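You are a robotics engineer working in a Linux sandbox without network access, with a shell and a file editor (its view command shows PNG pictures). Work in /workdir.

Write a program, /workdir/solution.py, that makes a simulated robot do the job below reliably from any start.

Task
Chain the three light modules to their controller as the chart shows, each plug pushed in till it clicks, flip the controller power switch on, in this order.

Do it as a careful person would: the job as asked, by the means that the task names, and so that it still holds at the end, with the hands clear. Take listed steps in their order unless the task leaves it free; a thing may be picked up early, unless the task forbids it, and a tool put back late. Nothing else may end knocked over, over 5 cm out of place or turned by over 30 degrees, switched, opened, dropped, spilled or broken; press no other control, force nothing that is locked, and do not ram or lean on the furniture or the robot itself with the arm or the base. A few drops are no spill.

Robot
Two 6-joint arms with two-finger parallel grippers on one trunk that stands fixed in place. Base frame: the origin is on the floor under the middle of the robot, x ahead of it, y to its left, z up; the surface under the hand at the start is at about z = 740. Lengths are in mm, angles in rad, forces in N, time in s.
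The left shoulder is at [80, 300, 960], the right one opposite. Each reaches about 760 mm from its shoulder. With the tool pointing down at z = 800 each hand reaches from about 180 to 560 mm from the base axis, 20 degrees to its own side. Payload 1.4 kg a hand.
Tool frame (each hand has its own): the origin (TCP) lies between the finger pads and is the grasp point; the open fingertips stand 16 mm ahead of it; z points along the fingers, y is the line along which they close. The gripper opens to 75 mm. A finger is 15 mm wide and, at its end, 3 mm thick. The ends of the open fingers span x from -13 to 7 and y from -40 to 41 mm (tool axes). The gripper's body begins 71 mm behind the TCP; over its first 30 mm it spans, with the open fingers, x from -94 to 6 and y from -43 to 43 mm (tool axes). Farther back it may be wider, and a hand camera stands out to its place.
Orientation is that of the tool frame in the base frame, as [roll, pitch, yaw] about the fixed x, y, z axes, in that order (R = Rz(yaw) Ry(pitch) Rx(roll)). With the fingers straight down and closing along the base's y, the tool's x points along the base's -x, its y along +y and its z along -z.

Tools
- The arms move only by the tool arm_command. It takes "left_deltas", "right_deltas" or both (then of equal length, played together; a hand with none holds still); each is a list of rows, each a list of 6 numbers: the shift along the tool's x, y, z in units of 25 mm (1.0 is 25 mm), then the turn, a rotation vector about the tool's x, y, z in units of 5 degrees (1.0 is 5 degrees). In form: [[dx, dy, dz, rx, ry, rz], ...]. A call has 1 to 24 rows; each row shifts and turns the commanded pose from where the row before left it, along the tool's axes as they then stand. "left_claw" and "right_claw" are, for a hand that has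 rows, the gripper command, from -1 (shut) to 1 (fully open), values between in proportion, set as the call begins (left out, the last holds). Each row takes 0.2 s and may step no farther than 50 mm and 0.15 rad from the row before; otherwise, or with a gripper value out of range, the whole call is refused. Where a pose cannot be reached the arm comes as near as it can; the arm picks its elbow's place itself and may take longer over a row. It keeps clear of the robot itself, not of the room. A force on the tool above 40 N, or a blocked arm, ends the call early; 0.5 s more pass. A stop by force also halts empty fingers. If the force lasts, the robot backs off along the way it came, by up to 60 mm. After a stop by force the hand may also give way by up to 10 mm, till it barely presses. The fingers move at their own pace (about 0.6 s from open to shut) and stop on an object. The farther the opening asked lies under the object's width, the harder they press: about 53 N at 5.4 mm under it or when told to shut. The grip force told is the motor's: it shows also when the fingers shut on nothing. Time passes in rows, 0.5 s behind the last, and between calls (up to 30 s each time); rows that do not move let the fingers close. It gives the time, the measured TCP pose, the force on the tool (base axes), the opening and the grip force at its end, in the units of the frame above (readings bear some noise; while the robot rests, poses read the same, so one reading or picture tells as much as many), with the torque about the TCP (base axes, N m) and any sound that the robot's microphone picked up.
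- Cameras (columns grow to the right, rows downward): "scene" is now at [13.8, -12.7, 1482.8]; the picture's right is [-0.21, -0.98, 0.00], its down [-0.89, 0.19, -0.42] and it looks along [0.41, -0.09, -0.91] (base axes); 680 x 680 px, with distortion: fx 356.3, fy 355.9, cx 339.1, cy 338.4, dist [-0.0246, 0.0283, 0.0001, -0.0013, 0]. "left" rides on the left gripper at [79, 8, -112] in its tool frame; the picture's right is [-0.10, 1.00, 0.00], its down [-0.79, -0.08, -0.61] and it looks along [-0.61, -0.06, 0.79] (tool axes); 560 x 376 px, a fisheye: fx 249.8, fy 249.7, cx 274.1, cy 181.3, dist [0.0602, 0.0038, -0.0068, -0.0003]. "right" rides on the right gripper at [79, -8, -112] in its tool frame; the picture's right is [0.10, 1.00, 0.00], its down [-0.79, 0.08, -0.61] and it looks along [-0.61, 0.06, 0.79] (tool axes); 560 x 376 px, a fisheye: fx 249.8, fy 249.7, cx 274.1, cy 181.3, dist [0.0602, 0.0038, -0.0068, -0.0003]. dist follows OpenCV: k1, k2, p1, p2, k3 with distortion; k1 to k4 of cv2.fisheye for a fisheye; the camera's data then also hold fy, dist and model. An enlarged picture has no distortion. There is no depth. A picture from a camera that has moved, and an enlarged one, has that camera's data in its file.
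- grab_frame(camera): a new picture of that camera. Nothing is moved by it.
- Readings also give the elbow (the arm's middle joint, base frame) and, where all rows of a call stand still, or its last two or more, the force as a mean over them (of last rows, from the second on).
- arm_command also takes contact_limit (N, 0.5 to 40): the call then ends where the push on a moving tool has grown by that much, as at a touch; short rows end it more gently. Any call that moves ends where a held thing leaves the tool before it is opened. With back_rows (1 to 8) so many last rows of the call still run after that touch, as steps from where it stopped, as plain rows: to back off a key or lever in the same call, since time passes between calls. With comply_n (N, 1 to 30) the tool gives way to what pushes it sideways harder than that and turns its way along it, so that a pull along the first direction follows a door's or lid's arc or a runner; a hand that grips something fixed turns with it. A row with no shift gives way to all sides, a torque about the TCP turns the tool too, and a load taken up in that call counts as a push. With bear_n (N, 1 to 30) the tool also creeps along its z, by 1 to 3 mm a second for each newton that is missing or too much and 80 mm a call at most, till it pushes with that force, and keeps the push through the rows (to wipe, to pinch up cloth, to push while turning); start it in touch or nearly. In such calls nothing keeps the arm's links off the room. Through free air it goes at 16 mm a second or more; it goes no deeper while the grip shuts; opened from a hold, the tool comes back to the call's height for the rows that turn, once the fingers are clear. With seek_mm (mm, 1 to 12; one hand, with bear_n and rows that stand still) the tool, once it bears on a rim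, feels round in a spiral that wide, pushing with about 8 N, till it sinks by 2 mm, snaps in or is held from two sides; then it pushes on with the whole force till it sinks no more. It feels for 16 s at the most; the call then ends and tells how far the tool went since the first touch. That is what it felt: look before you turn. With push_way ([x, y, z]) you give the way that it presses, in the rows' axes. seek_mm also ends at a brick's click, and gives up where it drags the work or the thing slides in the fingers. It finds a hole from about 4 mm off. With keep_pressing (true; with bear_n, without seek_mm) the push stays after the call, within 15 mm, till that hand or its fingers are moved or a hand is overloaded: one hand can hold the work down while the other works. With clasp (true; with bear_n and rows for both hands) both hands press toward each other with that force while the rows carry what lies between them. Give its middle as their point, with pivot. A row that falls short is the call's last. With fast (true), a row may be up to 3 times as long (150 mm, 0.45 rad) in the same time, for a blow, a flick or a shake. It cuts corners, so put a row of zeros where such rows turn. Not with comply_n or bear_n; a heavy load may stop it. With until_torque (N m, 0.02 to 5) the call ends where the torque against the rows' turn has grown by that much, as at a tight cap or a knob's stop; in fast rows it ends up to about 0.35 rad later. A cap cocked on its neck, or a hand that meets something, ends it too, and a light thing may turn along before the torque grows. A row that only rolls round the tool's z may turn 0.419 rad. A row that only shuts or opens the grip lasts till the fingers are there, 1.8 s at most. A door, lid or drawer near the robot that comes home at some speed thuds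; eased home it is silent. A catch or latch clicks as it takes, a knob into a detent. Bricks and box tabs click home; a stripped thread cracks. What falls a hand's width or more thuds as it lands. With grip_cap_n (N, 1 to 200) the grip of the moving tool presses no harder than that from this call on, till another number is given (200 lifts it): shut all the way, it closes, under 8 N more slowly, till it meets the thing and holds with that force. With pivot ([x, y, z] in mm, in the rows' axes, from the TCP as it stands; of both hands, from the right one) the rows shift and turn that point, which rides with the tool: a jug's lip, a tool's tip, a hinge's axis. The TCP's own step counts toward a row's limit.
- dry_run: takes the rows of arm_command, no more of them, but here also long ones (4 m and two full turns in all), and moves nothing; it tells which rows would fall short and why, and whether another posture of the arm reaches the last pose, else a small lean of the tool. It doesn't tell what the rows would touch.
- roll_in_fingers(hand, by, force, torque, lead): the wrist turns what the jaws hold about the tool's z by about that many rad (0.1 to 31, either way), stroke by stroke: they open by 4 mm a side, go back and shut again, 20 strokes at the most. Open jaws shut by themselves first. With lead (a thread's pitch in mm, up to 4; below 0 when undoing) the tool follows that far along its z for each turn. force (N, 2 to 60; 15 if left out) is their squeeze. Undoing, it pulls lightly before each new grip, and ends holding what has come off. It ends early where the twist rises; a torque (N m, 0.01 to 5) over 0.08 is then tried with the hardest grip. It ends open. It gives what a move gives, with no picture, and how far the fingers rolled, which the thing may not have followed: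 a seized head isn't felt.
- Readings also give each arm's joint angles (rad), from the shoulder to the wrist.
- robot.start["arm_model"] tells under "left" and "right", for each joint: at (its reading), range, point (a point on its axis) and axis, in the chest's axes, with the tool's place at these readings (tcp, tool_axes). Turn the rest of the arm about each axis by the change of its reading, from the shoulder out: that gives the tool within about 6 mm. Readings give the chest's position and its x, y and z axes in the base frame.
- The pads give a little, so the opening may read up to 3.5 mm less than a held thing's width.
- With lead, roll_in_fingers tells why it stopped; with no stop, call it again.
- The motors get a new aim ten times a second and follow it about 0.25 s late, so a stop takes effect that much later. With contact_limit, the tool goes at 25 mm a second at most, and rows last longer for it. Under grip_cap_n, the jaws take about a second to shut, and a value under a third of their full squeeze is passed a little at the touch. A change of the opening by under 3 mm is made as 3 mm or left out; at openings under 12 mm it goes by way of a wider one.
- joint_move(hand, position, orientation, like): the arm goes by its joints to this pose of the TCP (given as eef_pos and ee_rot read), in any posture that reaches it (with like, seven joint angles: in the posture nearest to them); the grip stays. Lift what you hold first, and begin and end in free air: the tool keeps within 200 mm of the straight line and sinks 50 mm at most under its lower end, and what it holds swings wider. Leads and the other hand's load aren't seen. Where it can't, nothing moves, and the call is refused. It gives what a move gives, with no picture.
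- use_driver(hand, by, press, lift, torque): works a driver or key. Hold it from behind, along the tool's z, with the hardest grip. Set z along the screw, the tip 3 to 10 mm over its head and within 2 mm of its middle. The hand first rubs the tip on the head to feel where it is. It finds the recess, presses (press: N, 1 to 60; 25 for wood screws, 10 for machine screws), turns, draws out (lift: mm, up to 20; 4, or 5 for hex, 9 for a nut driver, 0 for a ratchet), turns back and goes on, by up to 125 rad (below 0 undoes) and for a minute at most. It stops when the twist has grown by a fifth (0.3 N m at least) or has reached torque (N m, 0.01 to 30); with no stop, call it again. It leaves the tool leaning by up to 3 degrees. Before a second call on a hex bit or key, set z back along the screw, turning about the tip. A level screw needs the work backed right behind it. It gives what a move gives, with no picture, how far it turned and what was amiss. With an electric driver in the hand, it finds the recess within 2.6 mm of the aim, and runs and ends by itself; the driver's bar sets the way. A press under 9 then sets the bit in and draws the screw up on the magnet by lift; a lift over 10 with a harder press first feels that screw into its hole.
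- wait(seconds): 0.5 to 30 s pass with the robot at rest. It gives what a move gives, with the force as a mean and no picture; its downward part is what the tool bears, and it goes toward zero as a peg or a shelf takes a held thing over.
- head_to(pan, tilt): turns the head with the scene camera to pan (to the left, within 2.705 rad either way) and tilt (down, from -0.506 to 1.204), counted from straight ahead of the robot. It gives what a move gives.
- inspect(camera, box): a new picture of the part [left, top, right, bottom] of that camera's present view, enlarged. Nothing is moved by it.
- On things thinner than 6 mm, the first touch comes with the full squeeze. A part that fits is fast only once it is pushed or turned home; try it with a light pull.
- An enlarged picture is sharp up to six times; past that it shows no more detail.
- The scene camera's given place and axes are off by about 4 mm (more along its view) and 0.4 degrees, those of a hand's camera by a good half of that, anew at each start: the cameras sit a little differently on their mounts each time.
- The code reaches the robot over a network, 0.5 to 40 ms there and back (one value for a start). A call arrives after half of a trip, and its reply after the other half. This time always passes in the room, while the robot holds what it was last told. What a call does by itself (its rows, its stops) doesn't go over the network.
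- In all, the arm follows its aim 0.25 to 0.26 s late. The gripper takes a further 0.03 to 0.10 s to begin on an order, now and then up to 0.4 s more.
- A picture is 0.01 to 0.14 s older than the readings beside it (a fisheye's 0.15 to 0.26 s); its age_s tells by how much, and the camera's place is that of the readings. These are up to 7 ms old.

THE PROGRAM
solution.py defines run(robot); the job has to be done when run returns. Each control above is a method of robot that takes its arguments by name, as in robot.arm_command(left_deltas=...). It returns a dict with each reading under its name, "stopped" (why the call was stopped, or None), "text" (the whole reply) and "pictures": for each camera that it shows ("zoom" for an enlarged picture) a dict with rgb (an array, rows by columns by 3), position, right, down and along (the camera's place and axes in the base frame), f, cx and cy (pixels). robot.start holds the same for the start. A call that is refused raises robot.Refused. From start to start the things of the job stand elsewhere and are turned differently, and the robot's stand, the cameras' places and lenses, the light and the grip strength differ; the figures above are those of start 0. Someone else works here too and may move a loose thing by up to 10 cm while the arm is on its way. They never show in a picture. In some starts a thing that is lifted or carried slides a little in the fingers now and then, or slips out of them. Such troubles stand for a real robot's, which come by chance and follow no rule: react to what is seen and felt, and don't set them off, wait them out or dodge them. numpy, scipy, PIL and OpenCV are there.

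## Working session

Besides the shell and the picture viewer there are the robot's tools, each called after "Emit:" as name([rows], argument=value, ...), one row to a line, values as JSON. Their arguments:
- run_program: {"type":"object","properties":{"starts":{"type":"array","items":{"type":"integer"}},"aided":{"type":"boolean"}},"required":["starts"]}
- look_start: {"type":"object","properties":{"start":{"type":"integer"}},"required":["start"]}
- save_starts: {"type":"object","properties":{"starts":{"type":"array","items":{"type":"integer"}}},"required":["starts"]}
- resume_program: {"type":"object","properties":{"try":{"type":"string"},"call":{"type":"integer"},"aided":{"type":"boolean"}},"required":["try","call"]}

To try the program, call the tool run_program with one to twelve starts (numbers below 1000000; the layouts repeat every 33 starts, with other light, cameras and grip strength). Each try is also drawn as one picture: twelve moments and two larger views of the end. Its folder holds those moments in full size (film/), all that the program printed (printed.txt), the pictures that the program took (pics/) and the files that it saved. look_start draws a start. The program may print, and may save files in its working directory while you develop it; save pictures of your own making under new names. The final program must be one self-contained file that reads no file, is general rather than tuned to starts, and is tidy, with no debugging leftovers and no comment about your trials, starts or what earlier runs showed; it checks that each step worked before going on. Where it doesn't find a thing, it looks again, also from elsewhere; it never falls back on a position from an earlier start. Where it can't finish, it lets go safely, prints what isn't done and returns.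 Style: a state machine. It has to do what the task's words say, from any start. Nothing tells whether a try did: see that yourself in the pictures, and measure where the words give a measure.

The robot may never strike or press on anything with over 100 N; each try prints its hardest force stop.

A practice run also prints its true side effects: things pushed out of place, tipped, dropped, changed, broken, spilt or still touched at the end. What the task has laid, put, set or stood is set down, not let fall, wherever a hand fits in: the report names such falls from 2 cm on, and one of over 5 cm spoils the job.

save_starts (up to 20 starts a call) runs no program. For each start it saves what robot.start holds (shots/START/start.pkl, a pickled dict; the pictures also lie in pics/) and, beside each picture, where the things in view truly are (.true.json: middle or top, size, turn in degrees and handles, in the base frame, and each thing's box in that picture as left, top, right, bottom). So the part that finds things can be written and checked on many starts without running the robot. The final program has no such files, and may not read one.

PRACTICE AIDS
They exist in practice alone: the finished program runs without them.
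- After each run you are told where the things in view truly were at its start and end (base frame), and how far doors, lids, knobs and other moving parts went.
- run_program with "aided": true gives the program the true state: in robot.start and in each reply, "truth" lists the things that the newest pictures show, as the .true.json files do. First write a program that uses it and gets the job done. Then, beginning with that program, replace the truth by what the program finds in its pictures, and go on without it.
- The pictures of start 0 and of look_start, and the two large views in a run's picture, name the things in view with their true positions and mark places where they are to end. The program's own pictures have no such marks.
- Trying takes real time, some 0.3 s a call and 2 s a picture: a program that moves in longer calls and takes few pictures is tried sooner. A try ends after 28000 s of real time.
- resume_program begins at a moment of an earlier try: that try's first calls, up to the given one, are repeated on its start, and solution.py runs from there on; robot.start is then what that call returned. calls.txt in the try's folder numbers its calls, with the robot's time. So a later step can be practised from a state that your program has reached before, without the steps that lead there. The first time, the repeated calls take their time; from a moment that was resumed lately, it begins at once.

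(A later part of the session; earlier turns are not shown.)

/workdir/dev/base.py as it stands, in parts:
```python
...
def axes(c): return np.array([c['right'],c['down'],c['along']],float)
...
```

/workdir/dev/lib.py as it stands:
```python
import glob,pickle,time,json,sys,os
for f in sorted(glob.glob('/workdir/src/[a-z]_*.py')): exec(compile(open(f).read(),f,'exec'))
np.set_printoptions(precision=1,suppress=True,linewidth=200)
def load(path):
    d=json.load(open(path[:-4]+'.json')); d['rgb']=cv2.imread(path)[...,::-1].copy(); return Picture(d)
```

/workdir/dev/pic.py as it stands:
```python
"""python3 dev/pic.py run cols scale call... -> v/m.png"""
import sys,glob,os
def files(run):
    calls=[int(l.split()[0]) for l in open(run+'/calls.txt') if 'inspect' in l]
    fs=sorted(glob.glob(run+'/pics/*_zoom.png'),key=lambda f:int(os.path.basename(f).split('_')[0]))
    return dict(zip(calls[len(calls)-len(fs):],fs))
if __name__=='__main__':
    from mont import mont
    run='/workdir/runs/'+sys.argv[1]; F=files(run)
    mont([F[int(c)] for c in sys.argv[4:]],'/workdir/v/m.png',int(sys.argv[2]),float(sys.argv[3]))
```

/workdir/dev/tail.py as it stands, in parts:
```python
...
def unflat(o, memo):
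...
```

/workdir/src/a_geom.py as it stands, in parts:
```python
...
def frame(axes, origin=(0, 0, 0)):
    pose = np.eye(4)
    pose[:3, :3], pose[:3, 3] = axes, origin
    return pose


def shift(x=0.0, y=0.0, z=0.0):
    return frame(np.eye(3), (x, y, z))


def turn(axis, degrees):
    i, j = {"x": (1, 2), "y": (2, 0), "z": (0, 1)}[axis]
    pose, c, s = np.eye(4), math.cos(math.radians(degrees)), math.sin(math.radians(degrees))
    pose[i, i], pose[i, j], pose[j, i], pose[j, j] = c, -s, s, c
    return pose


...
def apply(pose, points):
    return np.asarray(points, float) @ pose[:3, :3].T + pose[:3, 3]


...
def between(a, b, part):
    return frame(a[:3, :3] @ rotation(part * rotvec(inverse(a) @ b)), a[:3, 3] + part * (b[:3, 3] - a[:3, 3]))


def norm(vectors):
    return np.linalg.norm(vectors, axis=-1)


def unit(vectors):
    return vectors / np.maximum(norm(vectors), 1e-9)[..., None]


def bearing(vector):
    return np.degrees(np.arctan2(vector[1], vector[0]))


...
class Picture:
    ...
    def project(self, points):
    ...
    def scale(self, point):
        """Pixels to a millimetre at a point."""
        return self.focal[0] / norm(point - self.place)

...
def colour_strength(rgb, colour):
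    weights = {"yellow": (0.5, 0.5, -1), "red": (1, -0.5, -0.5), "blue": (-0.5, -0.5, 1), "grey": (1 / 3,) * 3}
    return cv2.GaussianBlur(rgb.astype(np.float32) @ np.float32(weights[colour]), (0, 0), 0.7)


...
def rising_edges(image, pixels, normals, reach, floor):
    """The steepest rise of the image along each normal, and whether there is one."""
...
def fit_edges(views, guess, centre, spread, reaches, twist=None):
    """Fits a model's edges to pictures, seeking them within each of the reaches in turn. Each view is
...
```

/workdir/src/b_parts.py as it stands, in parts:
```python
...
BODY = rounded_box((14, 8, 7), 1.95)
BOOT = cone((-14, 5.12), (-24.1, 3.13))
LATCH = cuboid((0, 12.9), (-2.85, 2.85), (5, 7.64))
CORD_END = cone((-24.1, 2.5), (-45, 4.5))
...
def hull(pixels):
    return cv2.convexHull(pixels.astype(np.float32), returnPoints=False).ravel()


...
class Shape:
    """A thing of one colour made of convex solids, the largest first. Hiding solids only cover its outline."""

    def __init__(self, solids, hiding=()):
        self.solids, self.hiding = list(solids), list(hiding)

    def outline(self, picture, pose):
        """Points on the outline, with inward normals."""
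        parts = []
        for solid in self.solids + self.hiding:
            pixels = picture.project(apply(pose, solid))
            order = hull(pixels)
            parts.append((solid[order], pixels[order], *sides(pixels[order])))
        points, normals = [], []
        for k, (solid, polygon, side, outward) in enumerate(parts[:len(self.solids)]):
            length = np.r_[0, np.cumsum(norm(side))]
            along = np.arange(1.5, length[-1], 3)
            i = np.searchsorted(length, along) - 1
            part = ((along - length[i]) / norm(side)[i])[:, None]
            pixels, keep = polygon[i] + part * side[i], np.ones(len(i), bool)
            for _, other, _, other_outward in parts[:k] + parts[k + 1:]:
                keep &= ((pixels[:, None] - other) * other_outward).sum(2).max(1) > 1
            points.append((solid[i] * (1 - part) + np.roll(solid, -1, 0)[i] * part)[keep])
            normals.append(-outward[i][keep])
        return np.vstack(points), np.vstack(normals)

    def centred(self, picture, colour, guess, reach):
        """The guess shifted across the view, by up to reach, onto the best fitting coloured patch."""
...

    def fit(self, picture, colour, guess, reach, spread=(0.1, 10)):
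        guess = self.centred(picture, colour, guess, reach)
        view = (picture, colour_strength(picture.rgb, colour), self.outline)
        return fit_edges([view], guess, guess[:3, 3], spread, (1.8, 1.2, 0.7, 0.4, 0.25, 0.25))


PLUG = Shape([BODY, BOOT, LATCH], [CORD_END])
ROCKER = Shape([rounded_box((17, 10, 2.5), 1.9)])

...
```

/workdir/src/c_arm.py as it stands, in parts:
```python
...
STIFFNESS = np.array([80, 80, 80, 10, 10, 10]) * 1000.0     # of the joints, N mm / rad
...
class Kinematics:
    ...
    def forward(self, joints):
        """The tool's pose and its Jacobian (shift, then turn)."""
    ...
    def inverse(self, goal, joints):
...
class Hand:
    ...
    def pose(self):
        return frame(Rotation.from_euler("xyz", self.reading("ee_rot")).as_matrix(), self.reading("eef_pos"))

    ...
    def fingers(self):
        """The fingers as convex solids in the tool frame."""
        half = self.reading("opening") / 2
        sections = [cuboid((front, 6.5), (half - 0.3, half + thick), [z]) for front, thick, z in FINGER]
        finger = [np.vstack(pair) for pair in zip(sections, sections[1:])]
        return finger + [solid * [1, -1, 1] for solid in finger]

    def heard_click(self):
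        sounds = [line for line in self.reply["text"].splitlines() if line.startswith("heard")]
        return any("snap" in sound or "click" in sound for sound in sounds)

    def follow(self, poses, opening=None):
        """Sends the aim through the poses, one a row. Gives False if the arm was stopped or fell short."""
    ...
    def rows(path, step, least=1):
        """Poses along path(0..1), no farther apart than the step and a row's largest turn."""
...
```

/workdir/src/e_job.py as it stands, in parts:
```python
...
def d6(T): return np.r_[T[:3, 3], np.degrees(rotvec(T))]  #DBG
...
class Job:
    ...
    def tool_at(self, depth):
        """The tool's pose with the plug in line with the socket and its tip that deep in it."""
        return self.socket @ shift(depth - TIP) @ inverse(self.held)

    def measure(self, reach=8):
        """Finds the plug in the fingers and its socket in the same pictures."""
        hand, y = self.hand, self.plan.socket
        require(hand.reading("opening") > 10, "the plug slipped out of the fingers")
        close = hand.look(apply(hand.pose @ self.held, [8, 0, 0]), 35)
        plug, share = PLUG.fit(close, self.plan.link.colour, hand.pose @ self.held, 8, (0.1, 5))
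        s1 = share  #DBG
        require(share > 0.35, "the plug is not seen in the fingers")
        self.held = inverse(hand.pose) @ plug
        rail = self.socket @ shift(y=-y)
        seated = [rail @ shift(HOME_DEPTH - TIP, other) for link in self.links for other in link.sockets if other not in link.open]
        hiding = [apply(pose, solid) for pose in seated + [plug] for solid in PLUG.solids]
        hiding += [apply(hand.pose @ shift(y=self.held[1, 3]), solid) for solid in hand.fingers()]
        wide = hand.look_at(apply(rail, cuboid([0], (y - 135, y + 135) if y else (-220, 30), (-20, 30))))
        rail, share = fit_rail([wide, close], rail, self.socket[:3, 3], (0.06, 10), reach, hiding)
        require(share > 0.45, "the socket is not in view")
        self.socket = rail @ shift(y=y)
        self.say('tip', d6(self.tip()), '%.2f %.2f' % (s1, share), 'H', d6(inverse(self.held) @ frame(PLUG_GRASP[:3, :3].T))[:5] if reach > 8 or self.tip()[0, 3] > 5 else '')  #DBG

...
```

```bash
cd /workdir; cat runs/021_start0/printed.txt | sed 's/ *$//'; ls -la runs/021_start0 | head -20
```

```text
SURVEY 8
   [('b', [[-173, -575, -108], [-78, -607, -108]])]
   blue right at [ -80.6 -455.1] facing -96 hang 190 lean 24 bank 25 cost 27 -> [ -25. -460.] 0
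   cord [0. 3.] 1.0 down [ 1.4 -1.1  3.4] | #16 op2.2
   cord gap 0.6 | #18 op2.2
   cord gap 0.6 | #22 op2.2
SURVEY 26
   [('b', [[-59, -453, -20], [-78, -525, -2]])]
   blue right to -405
   plug [-7.3  4.1 -1.5  1.5  2.1  2. ] 0.97 | #36 op34.3
   miss [-1.   3.   0.5] 0.98 | #38 op34.3
   tip [-26.9  -3.    3.   -1.3  -1.8  -1. ] 0.64 0.89 H [-10.9  -1.4  11.1  -0.3   0.5] | #43 op15.0
   tip [-9.3  4.8  0.9  1.  -0.8  3.2] 0.51 0.91 H  | #46 op15.0
   tip [-4.6 -1.4 -0.9 -0.8  0.9 -2.3] 0.64 0.84 H  | #49 op15.0
   tip [-4.2  0.2 -0.6 -0.   0.2 -0.5] 0.62 0.89 H  | #52 op15.0
   tip [ 2.   0.2 -0.3 -0.3 -2.8 -0.2] 0.64 0.89 H  | #55 op15.0
q0 [ 0.13  0.49  2.13 -0.06  1.61  0.12] lead/10N [-0.01 -0.02 -0.05 -0.23  0.02  0.  ]
0 dq [  3.43 -15.78  18.94  -0.51   4.5    2.39] lag [ -3.43  15.78 -18.94   0.51  -4.5   -2.39] F [-4.3, 0.7, 2.0] tool [-0.1   0.24 -0.07] [-5.46  0.33  0.34]
   tip [10.67  1.32 -1.3   0.38 -4.01  0.1 ] 0.63 0.90 H [-16.59  -1.89  14.98  -0.65   7.69] | #58 op15.0
     sock [ 501.31 -245.04  776.51    1.87    0.75    0.28]
4 dq [ -1.57 -14.78   8.94  12.49  -4.5    2.39] lag [  -1.02    5.9   -29.45 -105.25   13.19   -2.01] F [-5.2, 0.8, 2.3] tool [ 0.24  0.41 -0.02] [-3.76 -0.37  1.84]
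   tip [11.38  1.3  -1.34  0.64 -3.66  0.12] 0.62 0.89 H [-16.95  -2.52  15.62  -0.5    7.74] | #61 op15.0
     sock [ 502.67 -245.06  777.35    1.8     0.52    0.18]
8 dq [-1.57 -7.78  6.94 -8.51 -2.5   2.39] lag [  -3.6    -9.98  -47.96 -177.     19.88   -1.64] F [-9.0, -0.1, -1.1] tool [ 0.32 -0.57 -0.07] [ 0.74 -0.07  1.84]
   tip [15.38  1.35 -1.28  0.73 -4.47  0.01] 0.65 0.89 H [-17.12  -2.35  15.66  -0.55   7.77] | #64 op15.0
     sock [ 503.57 -245.08  778.02    1.83    0.32    0.15]
11 dq [ 0.43 -7.78  2.94  3.49 -4.5   0.39] lag [  -7.54  -16.64  -59.34 -258.57   28.4     0.64] F [0.5, 0.7, -1.0] tool [0.23 0.06 0.21] [-1.46  0.33  0.94]
   tip [15.31  1.36 -1.38  0.55 -4.19  0.07] 0.64 0.89 H [-16.99  -2.27  15.43  -0.43   7.74] | #67 op15.0 stopped in row 6 (right hand): the arm was blocked; the
     sock [ 501.15 -244.72  777.01    1.82    0.71    0.27]

total 1832
drwxr-xr-x  4 agent agent    4096 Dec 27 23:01 .
drwxr-xr-x 47 agent agent    4096 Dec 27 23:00 ..
-rw-r--r--  1 agent agent    1309 Jan  1  1970 calls.txt
drwxr-xr-x  2 agent agent    4096 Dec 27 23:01 film
-rw-r--r--  1 agent agent 1045665 Jan  1  1970 film.png
drwxr-xr-x  2 agent agent    4096 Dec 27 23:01 pics
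-rw-r--r--  1 agent agent    5300 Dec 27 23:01 printed.txt
-rw-r--r--  1 agent agent   62317 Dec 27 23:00 solution.py
-rw-r--r--  1 agent agent    4627 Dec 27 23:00 st_008_SURVEY.pkl
-rw-r--r--  1 agent agent    8016 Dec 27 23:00 st_011_PINCH.pkl
-rw-r--r--  1 agent agent    8189 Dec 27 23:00 st_018_CARRY.pkl
-rw-r--r--  1 agent agent    8175 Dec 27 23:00 st_026_SURVEY.pkl
-rw-r--r--  1 agent agent    4809 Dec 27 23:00 st_031_PICK.pkl
-rw-r--r--  1 agent agent    5373 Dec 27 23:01 st_043_ALIGN.pkl
-rw-r--r--  1 agent agent    5413 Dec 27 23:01 st_055_PUSH.pkl
-rw-r--r--  1 agent agent  673084 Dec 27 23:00 top.png
```

```bash
cd /workdir; cat >> dev/lib.py <<'E'
exec(open('/workdir/dev/tail.py').read())
from pic import files
def state(run,call,name='*'):
    f=sorted(glob.glob(f'/workdir/runs/{run}/st_{call:03d}_{name}.pkl'))[0]
    return unflat(pickle.loads(zlib.decompress(open(f,'rb').read())),{'robot':None})[0]
def pic(run,call): return load(files('/workdir/runs/'+run)[call])
E
cat > dev/p1.py <<'E'
exec(open('/workdir/dev/lib.py').read())
job=state('021_start0',55); hand=job.hand
out=[]
for call in (54,57):
    p=pic('021_start0',call)
    cam=frame(p.axes.T,p.place); pose=cam@inverse(frame(hand.camera.axes.T,hand.camera.place))
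    print(call, p.place, apply(hand.pose,hand.camera.place))
p=pic('021_start0',54); pose=hand.pose
plug,share=PLUG.fit(p,'blue',pose@job.held,8,(0.1,5))
im=cv2.resize(p.rgb,None,fx=2,fy=2,interpolation=cv2.INTER_CUBIC)
pts,n=PLUG.outline(p,plug)
for u in p.project(apply(plug,pts)): cv2.circle(im,tuple((u*2+.5).round().astype(int)),1,(255,255,0),-1)
for s in hand.fingers():
    q=p.project(apply(pose@shift(y=job.held[1,3]),s)); cv2.polylines(im,[(q[hull(q)]*2).astype(np.int32)],True,(0,255,0))
im2=cv2.resize(pic('021_start0',57).rgb,None,fx=2,fy=2,interpolation=cv2.INTER_CUBIC)
cv2.imwrite('/workdir/v/m.png',np.hstack([im[150:850,250:850],im2[150:850,250:850]])[...,::-1])
E
cd dev; python3 p1.py
```

```text
54 [ 335.8 -255.8  827.4] [ 335.7 -256.1  827.8]
57 [ 340.3 -257.1  836.8] [ 335.7 -256.1  827.8]
```

View /workdir/v/m.png

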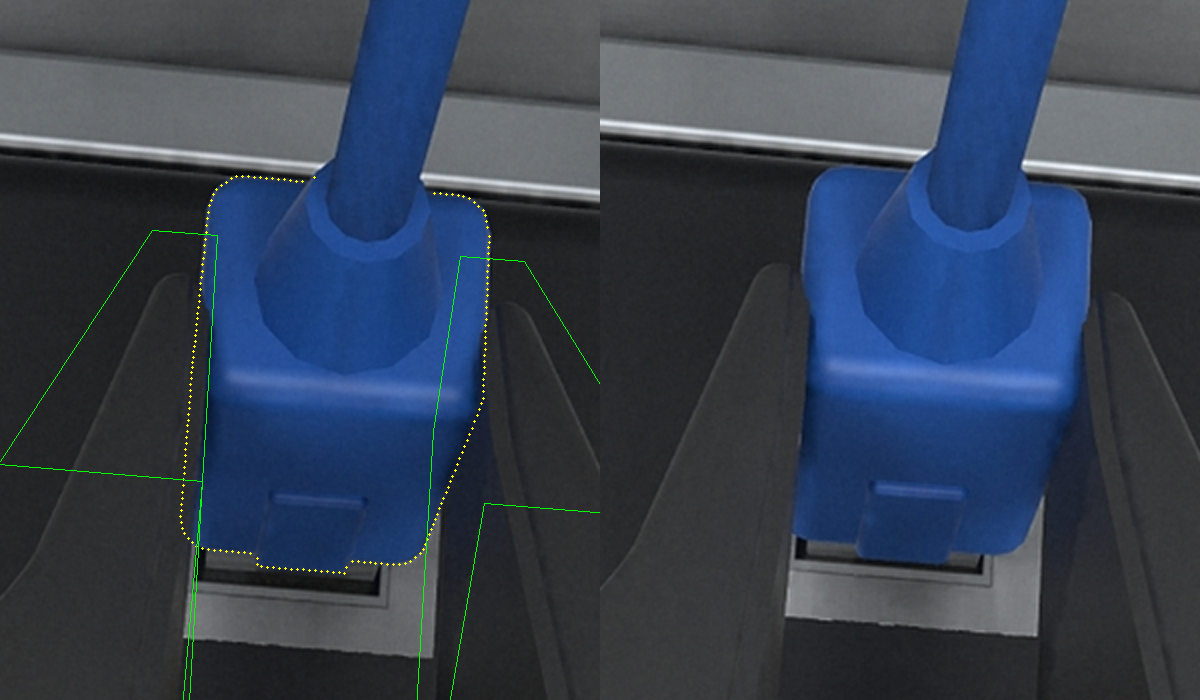

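```bash
cd /workdir; python3 - <<'E'
s=open('src/b_parts.py').read()
s=s.replace('''    """A thing of one colour made of convex solids, the largest first. Hiding solids only cover its outline."""

    def __init__(self, solids, hiding=()):
        self.solids, self.hiding = list(solids), list(hiding)
''','''    """A thing of one colour made of convex solids, the largest first. Hiding solids only cover its outline,
    and plain(points) tells which points of it can be trusted."""

    def __init__(self, solids, hiding=(), plain=None):
        self.solids, self.hiding, self.plain = list(solids), list(hiding), plain
''')
s=s.replace('''            pixels, keep = polygon[i] + part * side[i], np.ones(len(i), bool)
''','''            pixels, spots = polygon[i] + part * side[i], solid[i] * (1 - part) + np.roll(solid, -1, 0)[i] * part
            keep = self.plain(spots) if self.plain else np.ones(len(i), bool)
''')
s=s.replace('''points.append((solid[i] * (1 - part) + np.roll(solid, -1, 0)[i] * part)[keep])''','points.append(spots[keep])')
s=s.replace('''ROCKER = ''','''HELD_PLUG = Shape([BODY, BOOT, LATCH], [CORD_END], lambda points: (abs(points[:, 1]) < 6.3) | (points[:, 2] < -3))
ROCKER = ''')
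open('src/b_parts.py','w').write(s)
E
cat > dev/p2.py <<'E'
exec(open('/workdir/dev/lib.py').read())
import re
def polar(p,plug):
    c=apply(inverse(plug),p.place); return np.array([norm(c),np.degrees(np.arctan2(c[2],-c[0])),np.degrees(np.arcsin(c[1]/norm(c)))])
for run in sys.argv[1:]:
    F=files('/workdir/runs/'+run); rows=[]
    def flush():
        if len(rows)>1:
            R=np.array(rows); print(run,colour,'pre',R[0,:3]); 
            for nm,o in (('old',0),('new',4)): print('   ',nm,'range',R[1:,o]-R[0,0],'el',R[1:,o+1]-R[0,1],'az',R[1:,o+2].mean().round(1),R[1:,o+2].std().round(1),'sh %.2f'%R[1:,o+3].min())
    for l in open(f'/workdir/runs/{run}/printed.txt'):
        m=re.match(r'\s+(yellow|red|blue) (left|right) to',l)
        if m: flush(); rows=[]; colour=m[1]
        m=re.match(r'\s+(miss|tip) .*#(\d+)',l)
        if not m: continue
        p=load(F[int(m[2])-(m[1]=='tip')])
        if m[1]=='miss':
            h=bearing(p.axes[2]); best=None
            g=shift(*(p.place+p.axes[2]*148))@turn('z',h)
            for _ in range(3): g,s=PLUG.fit(p,colour,g,8)
            pre=apply(inverse(g),p.place); rows=[np.r_[polar(p,g),s,polar(p,g),s]]; continue
        # guess: same camera position in the plug frame
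        a=unit(np.array([8,0,0])-pre); R,_=Rotation.align_vectors([p.axes[2],[0,0,1]],[a,[0,0,1]],[100,1]); R=R.as_matrix(); g=frame(R,p.place-R@pre)
        r=[]
        for S in (PLUG,HELD_PLUG):
            q,s=S.fit(p,colour,g,8,(0.1,5)); r+=[*polar(p,q),s]
        rows.append(np.array(r))
    flush()
E
cd dev; python3 p2.py 021_start0 020_start0 020_start19 020_start30
```

```text
021_start0 blue pre [150.4  19.5  -2. ]
    old range [ 0.3  0.1  0.2  0.1  0.1 -0.1  8.1  8.3  0. ] el [0.4 0.4 0.3 0.2 3.2 3.3 7.4 7.5 3.2] az -3.6 0.1 sh 0.61
    new range [ 0.  -0.6 -0.7 -0.4 -0.  -0.2 -0.2 -0.2 -0.1] el [0.3 2.  4.  2.2 3.2 3.2 3.2 3.1 3.2] az -3.1 0.7 sh 0.51
020_start0 blue pre [150.9  19.5  -2.8]
    old range [ 1.6  1.4  9.2  9.2  9.2 -0.  -0.2 -2.3] el [ 0.6  0.7  4.   4.   4.1 -8.3 -8.3  2.1] az -2.8 1.5 sh 0.35
    new range [-0.3 -0.  -0.1 -0.3 -0.2 -1.9 -2.  -2.5] el [-0.2  0.1  0.  -0.1  0.   4.1  3.1  3.3] az -2.5 1.4 sh 0.52
020_start0 blue pre [149.2  19.8  -2.7]
    old range [ 0.2  0.2  0.1  0.1 -0.2 -1.5 -0.9] el [ 0.   0.1  0.1  0.2 -3.7  0.7 -5.1] az -2.5 1.2 sh 0.41
    new range [-0.1 -0.3 -0.4 -0.5 -1.2 -2.  -2.6] el [-0.1 -0.1  2.   2.2  1.9  3.1  2.9] az -2.0 1.1 sh 0.50
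020_start0 red pre [150.1  19.4  -2.3]
    old range [-0.9 -0.8 -0.8 -0.7 -0.8 -0.9 -0.8] el [-0.   0.1  0.1  0.2  0.  -0.1 -4.3] az -3.5 0.1 sh 0.62
    new range [-1.2 -1.1 -1.7 -1.  -1.  -1.1 -2.5] el [-0.1 -0.   3.9  0.1 -0.  -0.1  4.2] az -2.7 0.9 sh 0.56
020_start0 red pre [149.3  19.3  -2. ]
    old range [3.  3.3 2.1 2.2 3.2 2.2 2.  3.1 3.2 3.6 1.3] el [ 0.8  0.9  0.4  0.5  1.   0.4  0.4  0.7  0.6 -4.2 -8.2] az -2.5 0.8 sh 0.46
    new range [ 0.8  0.8  0.9  0.7  0.7  0.9  0.8  0.6  0.7 -0.3 -0.2] el [-0.1 -0.1 -0.1 -0.1 -0.1 -0.1 -0.1 -0.4 -0.4  3.4  1.6] az -3.4 0.9 sh 0.46
020_start0 yellow pre [148.8  19.3   1.9]
    old range [-0.3 -0.7 -0.9 -0.7 -0.9 -0.9] el [-0.1 -0.3 -0.2 -0.1 -0.4 -0.4] az 2.5 0.7 sh 0.75
    new range [-0.3 -1.9 -2.1 -1.8 -1.5 -2.1] el [1.9 4.9 5.  3.9 1.2 4.7] az 2.9 0.5 sh 0.57
020_start0 yellow pre [149.5  19.9   1.6]
    old range [-0.  -0.1  0.4 -0.1 -0.2  0.3 -0.2] el [-0.2 -0.1 -5.2  0.2 -0.3 -5.4 -0.2] az 2.5 0.7 sh 0.64
    new range [-0.7 -0.6 -0.3 -0.2 -0.4 -0.6 -0.8] el [2.6 2.2 2.  1.1 1.6 2.8 2.7] az 3.0 0.4 sh 0.57
020_start19 yellow pre [150.6  19.3   4.8]
    old range [-1.2 -1.7 -2.  -1.9 -2.  -2.  -2.1] el [-0.8 -0.9 -1.1 -0.6 -0.8 -0.8 -0.9] az 3.5 0.3 sh 0.64
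    new range [-1.9 -1.7 -1.9 -1.9 -2.1 -2.1 -2.2] el [-1.1 -0.9 -1.  -0.6 -0.8 -0.8 -0.9] az 3.2 0.3 sh 0.90
020_start19 yellow pre [149.1  19.3   4.4]
    old range [-0.5 -0.6 -0.8 -0.7 -1.1 -1.  -0.9] el [-0.3 -0.  -0.1 -0.2 -0.5 -0.4 -1.3] az 3.3 0.1 sh 0.67
    new range [-0.6 -0.7 -0.8 -0.7 -1.  -1.1 -1.4] el [-0.3  0.1 -0.1 -0.2 -0.5 -0.5  1.3] az 3.2 0.1 sh 0.66
020_start19 blue pre [152.5  18.8  -3.5]
    old range [-0.7 -0.7 -0.8 -0.9 -1.  -0.9 -1.1] el [-0.  -0.   0.1  0.2  0.9  0.9  0.7] az -2.8 0.1 sh 0.66
    new range [-1.1 -1.  -1.1 -1.  -1.3 -1.3 -1.3] el [-0.2 -0.1 -0.   0.1  0.8  0.7  0.5] az -2.9 0.1 sh 0.86
020_start19 blue pre [152.1  19.2  -3.9]
    old range [-0.5 -0.5 -0.2 -0.5 -0.6 -0.7] el [-0.1 -0.   0.1 -0.5 -0.5 -3.2] az -3.0 0.2 sh 0.70
    new range [-0.9 -0.8 -0.5 -0.7 -0.7 -2. ] el [-0.2 -0.2  0.  -0.5 -0.5  3.7] az -2.8 0.3 sh 0.56
020_start19 red pre [152.1  19.3  -2.9]
    old range [-0.5 -0.4 -0.5 -0.5 -0.6 -0.6 -0.7 -0.7] el [ 0.1  0.2  0.3  0.3  0.1  0.1 -1.8 -3.5] az -2.2 0.1 sh 0.72
    new range [-1.2 -1.1 -0.8 -1.3 -1.3 -0.9 -1.7 -1.8] el [3.7 4.  2.3 3.9 3.9 1.7 3.1 3.6] az -1.3 0.4 sh 0.54
020_start19 red pre [148.2  19.6  -2.5]
    old range [-0.1 -0.1 -0.  -0.  -0.1 -0.1 -0.1 -0.4] el [-0.3 -0.2 -0.2 -0.2 -0.2 -0.3 -0.3 -2.5] az -2.5 0.1 sh 0.81
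    new range [-0.6 -0.8 -0.7 -1.  -0.5 -1.  -1.1 -1.6] el [1.5 3.  2.9 4.8 1.4 4.3 3.8 4.3] az -3.3 0.0 sh 0.62
020_start30 yellow pre [149.9  19.6  -2.2]
    old range [-0.1 -0.5 -0.4 -0.5 -0.7 -0.5] el [-0.4 -0.5 -0.3 -0.4 -0.4 -0.4] az -3.0 0.2 sh 0.79
    new range [-0.7 -1.3 -0.8 -1.2 -1.3 -1.1] el [3.  2.9 1.2 3.  2.7 1.4] az -3.0 0.5 sh 0.56
020_start30 yellow pre [149.9  20.1   2.3]
    old range [-1.  -1.  -0.9 -1.1 -0.9 -0.9 -0.8 -1.  -1.  -0.9 -1.  -1.1] el [-0.   3.4  2.4  5.7  1.2  2.9 -0.   3.2  2.6  2.5  2.3  3. ] az 0.8 0.7 sh 0.37
    new range [-1.4 -1.5 -1.2 -1.1 -1.3 -1.1 -1.3 -1.6 -1.2 -1.3 -1.2 -1.2] el [2.3 3.1 2.  2.  1.5 2.  1.9 2.9 1.9 3.4 3.  1.4] az 3.3 0.2 sh 0.21
020_start30 blue pre [151.5  19.5  -2.5]
    old range [-0.  -0.4 -0.3 -0.4 -0.4 -0.4 -0.4] el [ 0.  -0.1  0.  -0.1 -0.1 -0.1 -0.2] az -2.5 0.1 sh 0.73
    new range [-0.4 -0.8 -1.2 -0.9 -1.2 -1.1 -1. ] el [2.6 1.8 4.6 1.7 3.7 3.  1.3] az -2.4 0.8 sh 0.55
020_start30 blue pre [149.7  19.2  -2.7]
    old range [-0.1 -0.4 -0.5 -0.5 -0.6 -0.7 -0.7] el [-0.  -0.   0.   0.  -0.2 -0.3 -2.2] az -2.9 0.2 sh 0.78
    new range [-0.1 -0.6 -0.5 -0.5 -0.6 -0.8 -0.9] el [-0.  -0.1  0.1  0.  -0.2 -0.3 -0.3] az -2.7 0.5 sh 0.55
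020_start30 red pre [151.   19.1  -2.6]
    old range [-0.5 -0.7 -0.7 -0.8 -0.7 -0.8 -1. ] el [ 0.1  0.   0.1  0.1 -0.  -0.1 -1.2] az -2.4 0.1 sh 0.74
    new range [-0.5 -1.1 -0.8 -1.  -0.8 -1.  -1. ] el [ 0.1 -0.1  0.  -0.  -0.1 -0.1 -1.2] az -2.3 0.0 sh 0.97
020_start30 red pre [149.3  19.4  -2.2]
    old range [-0.9 -1.  -0.8 -1.1 -0.9 -1.1 -1.3] el [-0.1 -0.  -0.  -0.  -0.2 -0.2 -1.7] az -2.6 0.1 sh 0.78
    new range [-0.7 -1.3 -1.  -1.3 -1.  -1.3 -1.5] el [-0.  -0.1 -0.1 -0.1 -0.2 -0.3  0.4] az -2.3 0.5 sh 0.57
```

```bash
cd /workdir; python3 - <<'E'
s=open('dev/p2.py').read()
s=s.replace("        rows.append(np.array(r))","""        rows.append(np.array(r))
        if s<0.62 and len(OUT)<6 and (run,colour) not in SEEN:
            SEEN.add((run,colour)); im=cv2.resize(p.rgb,None,fx=2,fy=2,interpolation=cv2.INTER_CUBIC)
            for u in p.project(apply(q,HELD_PLUG.outline(p,q)[0])): cv2.circle(im,tuple((u*2+.5).round().astype(int)),1,(0,255,0),-1)
            c=(p.project(q[:3,3])*2).astype(int); OUT.append(im[c[1]-270:c[1]+230,c[0]-220:c[0]+220])
""").replace("for run in sys","OUT=[];SEEN=set()\nfor run in sys")
s+="\nOUT+=[OUT[0]*0]*(6-len(OUT)) if OUT else []\nif OUT: cv2.imwrite('/workdir/v/m.png',np.vstack([np.hstack(OUT[:3]),np.hstack(OUT[3:])])[...,::-1])\n"
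open('dev/p2.py','w').write(s)
E
cd dev; python3 p2.py 020_start0 020_start19 020_start30 >/dev/null
```

```text
(no output)
```

View /workdir/v/m.png

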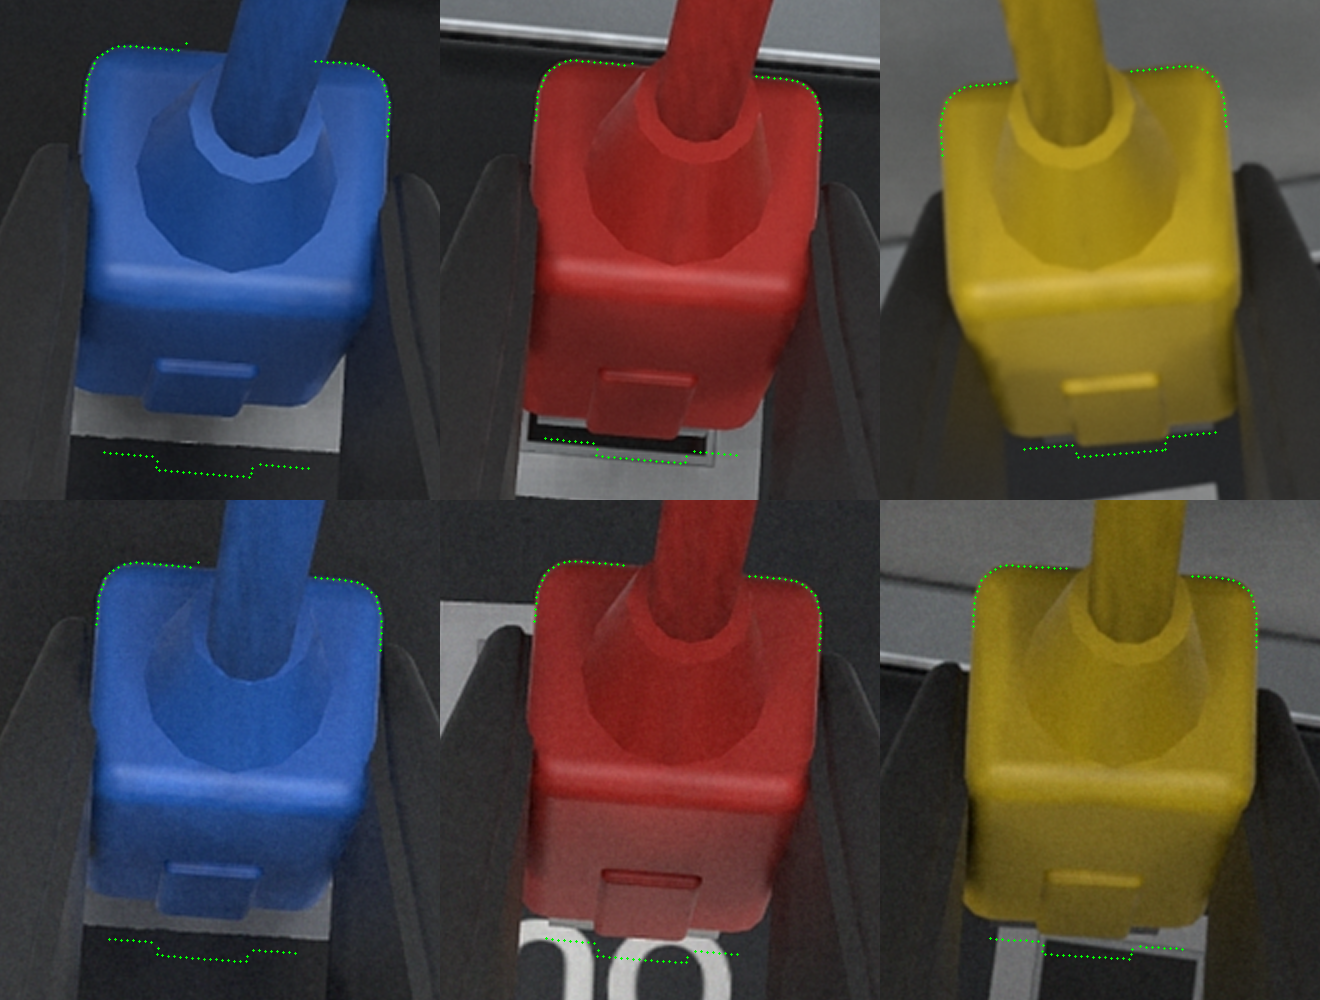

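```bash
cd /workdir; cat > dev/p3.py <<'E'
exec(open('/workdir/dev/lib.py').read())
def polar(p,plug):
    c=apply(inverse(plug),p.place); return np.array([norm(c),np.degrees(np.arctan2(c[2],-c[0])),np.degrees(np.arcsin(c[1]/norm(c)))])
p0=pic('020_start0',264); p=pic('020_start0',271); colour='yellow'
g=shift(*(p0.place+p0.axes[2]*148))@turn('z',bearing(p0.axes[2]))
for _ in range(3): g,s=PLUG.fit(p0,colour,g,8)
pre=apply(inverse(g),p0.place)
a=unit(np.array([8,0,0])-pre); R,_=Rotation.align_vectors([p.axes[2],[0,0,1]],[a,[0,0,1]],[100,1]); R=R.as_matrix(); g=frame(R,p.place-R@pre)
c=HELD_PLUG.centred(p,colour,g,8); print('centred',d6(inverse(g)@c),polar(p,c))
view=(p,colour_strength(p.rgb,colour),HELD_PLUG.outline); rs=(1.8,1.2,.7,.4,.25,.25); OUT=[]
for n in range(0,6):
    q,s=fit_edges([view],c,c[:3,3],(0.1,5),rs[:n]) if n else (c,0); print(n,d6(inverse(c)@q),polar(p,q),s)
    if n<3:
        im=cv2.resize(p.rgb,None,fx=2,fy=2,interpolation=cv2.INTER_CUBIC)
        pts,nr=HELD_PLUG.outline(p,q); px=p.project(apply(q,pts)); f,ok=rising_edges(view[1],px,nr,max(2,rs[n]*p.scale(q[:3,3])),4)
        for u in px: cv2.circle(im,tuple((u*2+.5).round().astype(int)),1,(0,255,0),-1)
        for u in f[ok]: cv2.circle(im,tuple((u*2+.5).round().astype(int)),1,(255,0,255),-1)
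        k=(p.project(g[:3,3])*2).astype(int); OUT.append(im[k[1]-270:k[1]+230,k[0]-220:k[0]+220])
cv2.imwrite('/workdir/v/m.png',np.hstack(OUT)[...,::-1])
E
cd dev; python3 p3.py
```

```text
centred [-2.8  1.  -7.3  0.   0.   0. ] [148.8  22.4   1.6]
0 [0. 0. 0. 0. 0. 0.] [148.8  22.4   1.6] 0
1 [-1.4 -0.7 -0.5  0.1  0.2 -0.7] [147.7  22.5   1.2] 0.28205128205128205
2 [-1.9 -0.9 -1.3  0.8  0.  -1.5] [147.6  23.1   0.8] 0.3037974683544304
3 [-2.7 -0.1 -1.4 -0.4  0.9  2. ] [146.8  22.5   3.4] 0.4230769230769231
4 [-2.8  0.1 -1.5 -1.5  0.7  2.9] [146.7  22.7   3.6] 0.5370370370370371
5 [-2.5  0.2 -2.1 -2.8  2.7  3.1] [147.3  21.    3.3] 0.6203703703703703
```

View /workdir/v/m.png

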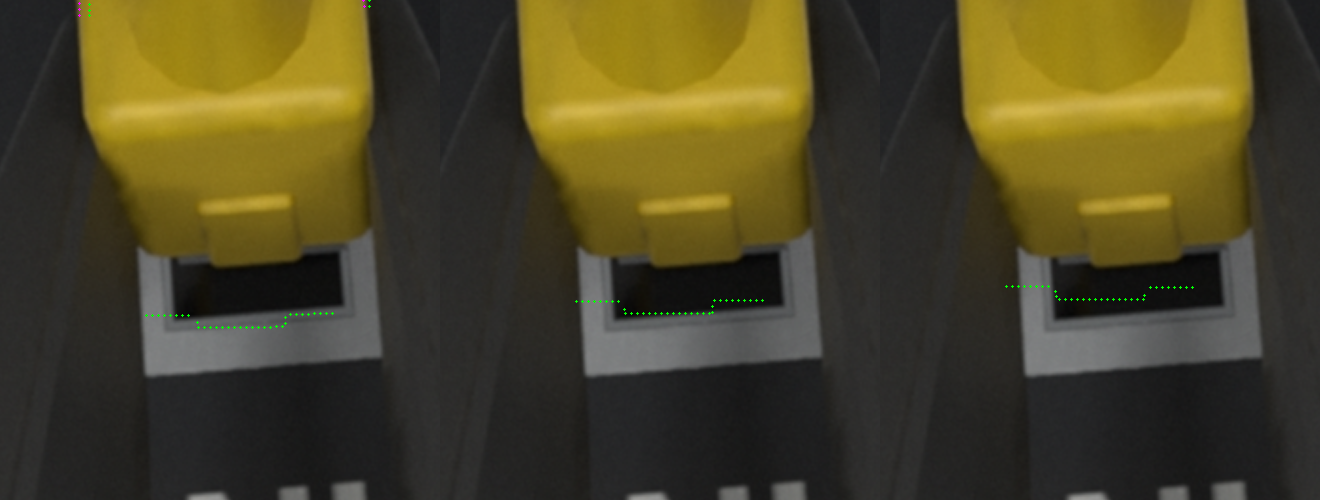

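```bash
cd /workdir; python3 - <<'E'
s=open('src/b_parts.py').read()
s=s.replace('''    def fit(self, picture, colour, guess, reach, spread=(0.1, 10)):
        guess = self.centred(picture, colour, guess, reach)
        view = (picture, colour_strength(picture.rgb, colour), self.outline)
        return fit_edges([view], guess, guess[:3, 3], spread, (1.8, 1.2, 0.7, 0.4, 0.25, 0.25))
''','''    def fit(self, picture, colour, guess, reach, spread=(0.1, 10), turns=()):
        """The thing's pose and the share of its outline that fits. A guess that fits badly is also tried turned."""
        view, fits = (picture, colour_strength(picture.rgb, colour), self.outline), []
        for turned in [guess] + [guess @ other for other in turns]:
            start = self.centred(picture, colour, turned, reach)
            fits.append(fit_edges([view], start, start[:3, 3], spread, (1.8, 1.2, 0.7, 0.4, 0.25, 0.25)))
            if fits[-1][1] > 0.85:
                break
        return max(fits, key=lambda fit: fit[1])
''')
open('src/b_parts.py','w').write(s)
s=open('dev/p2.py').read()
s=s.replace("        r=[]\n","""        r=[]; c=PLUG.centred(p,colour,g,20); R,_=Rotation.align_vectors([unit(c[:3,3]-p.place),[0,0,1]],[unit(-pre),[0,0,1]],[100,1]); R=R.as_matrix(); g=frame(R,p.place-R@pre)\n""")
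s=s.replace("8,(0.1,5))","8,(0.1,5),[turn('y',a) for a in (4,-4,8,-8,13,-13)] if S is HELD_PLUG else ())").replace("s<0.62","s<0.8")
open('dev/p2.py','w').write(s)
E
cd dev; time python3 p2.py 021_start0 020_start0 020_start19 020_start30 | grep -v old
```

```text
021_start0 blue pre [150.4  19.5  -2. ]
    new range [-0.  -0.2 -0.1 -0.1 -0.  -0.2 -0.2 -0.2 -0.1] el [0.3 0.3 0.2 0.1 3.2 3.2 3.2 3.1 3.2] az -3.5 0.1 sh 0.78
020_start0 blue pre [150.9  19.5  -2.8]
    new range [-0.4 -0.  -0.1 -0.3 -0.2 -0.3 -0.5 -0.6] el [-0.2  0.1  0.  -0.1  0.  -5.  -5.8 -8.5] az -3.6 0.1 sh 0.78
020_start0 blue pre [149.2  19.8  -2.7]
    new range [-0.1 -0.2 -0.1 -0.3 -0.4 -0.3 -0.7] el [ -0.1  -0.1  -0.    0.   -3.8  -8.1 -11.1] az -3.2 0.1 sh 0.86
020_start0 red pre [150.1  19.4  -2.3]
    new range [-1.2 -1.1 -1.1 -1.  -1.  -1.1 -1.2] el [-0.1 -0.  -0.   0.  -0.  -0.2 -4.5] az -3.3 0.1 sh 0.82
020_start0 red pre [149.3  19.3  -2. ]
    new range [0.8 0.8 0.9 0.7 0.6 0.9 0.8 0.6 0.7 1.1 1.4] el [-0.1 -0.1 -0.1 -0.1 -0.1 -0.1 -0.1 -0.4 -0.4 -5.2 -8.2] az -3.7 0.1 sh 0.78
020_start0 yellow pre [148.8  19.3   1.9]
    new range [-0.  -1.  -1.1 -1.  -1.1 -1.1] el [-0.  -0.4 -0.2 -0.3 -0.5 -0.4] az 2.3 0.1 sh 0.97
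020_start0 yellow pre [149.5  19.9   1.6]
    new range [-0.1 -0.4 -0.  -0.1 -0.1 -0.2 -0.3] el [-0.2 -0.2 -0.  -0.1 -0.2 -0.2 -0.3] az 3.1 0.1 sh 0.91
020_start19 yellow pre [150.6  19.3   4.8]
    new range [-1.9 -1.7 -1.9 -1.9 -2.1 -2.1 -2.2] el [-1.1 -0.9 -1.  -0.6 -0.8 -0.8 -0.9] az 3.2 0.3 sh 0.89
020_start19 yellow pre [149.1  19.3   4.4]
    new range [-0.6 -0.7 -0.8 -0.7 -1.1 -1.  -0.9] el [-0.3  0.  -0.1 -0.3 -0.5 -0.5 -1.4] az 3.2 0.1 sh 0.95
020_start19 blue pre [152.5  18.8  -3.5]
    new range [-1.1 -1.  -1.1 -1.  -1.3 -1.3 -1.3] el [-0.2 -0.1 -0.   0.1  0.8  0.7  0.5] az -2.9 0.1 sh 0.86
020_start19 blue pre [152.1  19.2  -3.9]
    new range [-0.9 -0.8 -0.5 -0.7 -0.8 -0.9] el [-0.2 -0.2  0.  -0.5 -0.5 -3.3] az -3.0 0.2 sh 0.89
020_start19 red pre [152.1  19.3  -2.9]
    new range [-0.7 -0.6 -0.7 -0.7 -0.8 -0.8 -0.9 -0.8] el [ 0.   0.2  0.2  0.2  0.  -0.  -1.9 -3.5] az -2.4 0.1 sh 0.99
020_start19 red pre [148.2  19.6  -2.5]
    new range [-0.2 -0.1 -0.1 -0.1 -0.1 -0.2 -0.3 -0.3] el [-0.3 -0.3 -0.2 -0.2 -0.2 -0.3 -0.4 -2.5] az -2.5 0.1 sh 0.99
020_start30 yellow pre [149.9  19.6  -2.2]
    new range [-0.2 -0.8 -0.6 -0.6 -0.8 -0.7] el [-0.4 -0.6 -0.4 -0.4 -0.4 -0.5] az -3.0 0.2 sh 0.98
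020_start30 yellow pre [149.9  20.1   2.3]
    new range [-0.9 -1.  -0.8 -0.8 -1.1 -0.8 -1.  -1.1 -0.9 -0.9 -1.  -0.8] el [0.  0.1 0.2 0.2 0.1 0.2 0.1 0.1 0.4 0.2 0.2 0.1] az 2.7 0.2 sh 0.99
020_start30 blue pre [151.5  19.5  -2.5]
    new range [-0.1 -0.6 -0.5 -0.6 -0.6 -0.6 -0.7] el [-0.  -0.2 -0.  -0.2 -0.2 -0.2 -0.3] az -2.6 0.1 sh 0.97
020_start30 blue pre [149.7  19.2  -2.7]
    new range [-0.2 -0.6 -0.6 -0.6 -0.7 -0.8 -0.7] el [-0.  -0.1  0.  -0.  -0.2 -0.3 -2.2] az -2.9 0.3 sh 0.95
020_start30 red pre [151.   19.1  -2.6]
    new range [-0.5 -1.1 -0.8 -1.  -0.8 -1.  -1. ] el [ 0.1 -0.1  0.  -0.  -0.1 -0.1 -1.2] az -2.3 0.1 sh 0.99
020_start30 red pre [149.3  19.4  -2.2]
    new range [-0.8 -1.3 -1.  -1.3 -1.1 -1.3 -1.2] el [-0.  -0.1 -0.1 -0.1 -0.2 -0.3 -1.7] az -2.5 0.1 sh 0.99
real	0m31.226s
user	0m26.464s
sys	0m4.672s
```

```bash
cd /workdir; python3 - <<'E'
s=open('src/e_job.py').read()
s=s.replace("plug, share = PLUG.fit(close, self.plan.link.colour, hand.pose @ self.held, 8, (0.1, 5))","plug, share = HELD_PLUG.fit(close, self.plan.link.colour, hand.pose @ self.held, 8, (0.1, 5), PITCHES)")
s=s.replace("DOWN = ","PITCHES = [turn(\"y\", degrees) for degrees in (4, -4, 8, -8, 13, -13)]\nDOWN = ",1)
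open('src/e_job.py','w').write(s)
E
cat > dev/x2.py <<'E'
EPS=0.0
def experiment(job):
    hand=job.hand
    job.measure()
    for f in (12,16,20,24,28,32,36):
        pose=job.tool_at(9); point,way=job.socket[:3,3],job.socket[:3,0]
        offset = hand.pose @ inverse(hand.arm.forward(hand.joints)[0])
        joints = hand.arm.inverse(inverse(offset) @ pose, hand.joints)
        lead = hand.arm.forward(joints)[1].T @ np.r_[way, np.cross(point - pose[:3, 3], way)] *f/ STIFFNESS
        lead[:3]*=1+EPS
        path = lambda part: offset @ hand.arm.forward(joints + part * lead)[0]
        rise = hand.rows(path, 45, least=5)
        hand.follow(hand.rows(lambda part: between(hand.aim, pose, part), 45) + rise + rise[-1:] * 3 + rise[-2::-1] + [pose])
        print(f, hand.reply['stopped']); c=hand.heard_click()
        job.measure()
        if c: break
    print(hand.reply['text'])
E
./mk resume 021_start0 55 dev/x2.py
```

```text
runs/021_start0/st_055_PUSH.pkl
1273 solution.py
```

Emit:
resume_program(try="021_start0", call=55)

```text
start 0: the program ran to its end; ended at 87 s after 17 calls; force stops 0; side effects: wj blue lead a is still touched; picture: runs/022_start0/film.png
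truly, at the start (base frame, mm): yellow patch lead middle [371.0, -136.0, 743.0]; yellow plug middle [326.0, -40.0, 747.0], turned -3.0 degrees; yellow plug middle [426.0, -45.0, 747.0], turned -3.0 degrees; blue patch lead middle [409.0, -346.0, 743.0]; blue plug middle [426.0, -451.0, 747.0], turned 161.0 degrees; blue plug middle [331.0, -418.0, 747.0], turned 161.0 degrees; red patch lead middle [336.0, 43.0, 743.0]; red plug middle [335.0, 149.0, 747.0], turned -27.0 degrees; red plug middle [423.0, 103.0, 747.0], turned -27.0 degrees; controller power switch middle [555.0, 220.0, 819.0], turned to -7.0 degrees (shut -7.0, open 7.0); wiring chart middle [758.0, -177.0, 873.0], turned -87.0 degrees
truly, at the end (base frame, mm): yellow patch lead middle [371.0, -136.0, 743.0]; yellow plug middle [326.0, -40.0, 747.0], turned -3.0 degrees; yellow plug middle [426.0, -45.0, 747.0], turned -3.0 degrees; blue patch lead middle [376.0, -279.0, 755.0]; blue plug middle [492.0, -245.0, 777.0], turned -90.0 degrees; blue plug middle [434.0, -366.0, 747.0], turned -112.0 degrees; red patch lead middle [336.0, 43.0, 743.0]; red plug middle [335.0, 149.0, 747.0], turned -27.0 degrees; red plug middle [423.0, 103.0, 747.0], turned -27.0 degrees; controller power switch middle [555.0, 220.0, 819.0], turned to -7.0 degrees (shut -7.0, open 7.0); wiring chart middle [758.0, -177.0, 873.0], turned -87.0 degrees
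truly, parts that move: controller power switch turns from -7 (shut) to 7 (open) degrees: -7 at the start, -7 to -7 on the way, -7 at the end
```

```bash
cd /workdir; cat runs/022_start0/printed.txt | sed 's/ *$//' | cut -c1-400
```

```text
   tip [ 1.7  0.3 -0.3 -0.3 -2.8 -0. ] 0.79 0.88 H  | #57 op15.0
12 None
   tip [ 8.3  0.5 -0.1  0.1 -0.   0.3] 0.80 0.89 H [-10.2  -1.3  10.7  -0.2   3.4] | #60 op15.0
16 None
   tip [ 8.5 -0.4 -0.1  0.3  0.   0. ] 0.80 0.86 H [-10.4  -1.1  10.6  -0.2   3.4] | #63 op15.0
20 None
   tip [ 8.9  0.5 -0.  -0.1 -0.3 -0. ] 0.79 0.88 H [-10.4  -1.6  10.7  -0.1   3.4] | #66 op15.0
24 stopped in row 10 (right hand): the arm was blocked; the commanded pose is now the measured one
   tip [ 7.7  0.5 -0.   0.2  0.5  0.3] 0.80 0.89 H [-10.4  -1.2  11.   -0.3   3.4] | #69 op15.0 stopped in row 10 (right hand): the arm was blocked; th
28 stopped in row 10 (right hand): the arm was blocked; the commanded pose is now the measured one
   tip [13.2  1.3  0.   0.1  2.7 -0.1] 0.85 0.84 H [-10.7  -1.1  11.2  -0.3  -0.7] | #72 op15.0 stopped in row 10 (right hand): the arm was blocked; th heard: snap
clock: 87.3
left_eef_pos: [182.2, 541.0, 917.5]
left_ee_rot: [3.136, -0.012, -2.047]
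left_force: [-0.7, -0.8, -0.6]
left_wrist_torque: [0.03, 0.02, 0.03]
left_opening: 75.0
left_grip_force: 0.1
left_joint angles: [-1.098, 0.201, 0.0, 1.857, 1.096, 1.576, -0.005]
left_elbow: [93.0, 365.0, 1219.0]
right_eef_pos: [477.7, -245.0, 790.5]
right_ee_rot: [3.107, 0.609, 3.128]
right_force: [-3.3, 0.6, -5.2]
right_wrist_torque: [0.1, -0.54, 0.04]
right_opening: 15.0
right_grip_force: 52.6
right_joint angles: [0.138, 0.487, 0.0, 2.121, -0.075, 1.623, 0.124]
right_elbow: [203.0, -280.0, 1193.0]
right joints allow a turn about the tool's z of: [1.92, -2.269]
chest position: [0.3, -0.2, 959.9]
chest axes: [[1.0, 0.0002, -0.0001], [-0.0002, 1.0, 0.0001], [0.0001, -0.0001, 1.0]]
head pan, tilt: [-0.002, 1.051]
heard: snap
stops so far: 2
stopped in row 10 (right hand): the arm was blocked; the commanded pose is now the measured one
```

```bash
cd /workdir; sed -i 's/^EPS=.*/EPS=0.2/; s/for f in (.*):/for f in (16,20,22,24,26,28,32,40):/; s/print(f, hand.reply\[.stopped.\]); //; s/    print(hand.reply\[.text.\])//; s/        if c: break/        print(f,c)/' dev/x2.py; ./mk resume 021_start0 55 dev/x2.py
```

```text
runs/021_start0/st_055_PUSH.pkl
1273 solution.py
```

Emit:
resume_program(try="021_start0", call=55)

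```text
start 0: the program ran to its end; ended at 96 s after 26 calls; force stops 0; side effects: wj blue lead a is still touched; picture: runs/023_start0/film.png
truly, at the start (base frame, mm): yellow patch lead middle [371.0, -136.0, 743.0]; yellow plug middle [326.0, -40.0, 747.0], turned -3.0 degrees; yellow plug middle [426.0, -45.0, 747.0], turned -3.0 degrees; blue patch lead middle [409.0, -346.0, 743.0]; blue plug middle [426.0, -451.0, 747.0], turned 161.0 degrees; blue plug middle [331.0, -418.0, 747.0], turned 161.0 degrees; red patch lead middle [336.0, 43.0, 743.0]; red plug middle [335.0, 149.0, 747.0], turned -27.0 degrees; red plug middle [423.0, 103.0, 747.0], turned -27.0 degrees; controller power switch middle [555.0, 220.0, 819.0], turned to -7.0 degrees (shut -7.0, open 7.0); wiring chart middle [758.0, -177.0, 873.0], turned -87.0 degrees
truly, at the end (base frame, mm): yellow patch lead middle [371.0, -136.0, 743.0]; yellow plug middle [326.0, -40.0, 747.0], turned -3.0 degrees; yellow plug middle [426.0, -45.0, 747.0], turned -3.0 degrees; blue patch lead middle [376.0, -279.0, 754.0]; blue plug middle [492.0, -245.0, 777.0], turned -90.0 degrees; blue plug middle [434.0, -365.0, 747.0], turned -112.0 degrees; red patch lead middle [336.0, 43.0, 743.0]; red plug middle [335.0, 149.0, 747.0], turned -27.0 degrees; red plug middle [423.0, 103.0, 747.0], turned -27.0 degrees; controller power switch middle [555.0, 220.0, 819.0], turned to -7.0 degrees (shut -7.0, open 7.0); wiring chart middle [758.0, -177.0, 873.0], turned -87.0 degrees
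truly, parts that move: controller power switch turns from -7 (shut) to 7 (open) degrees: -7 at the start, -7 to -7 on the way, -7 at the end
```

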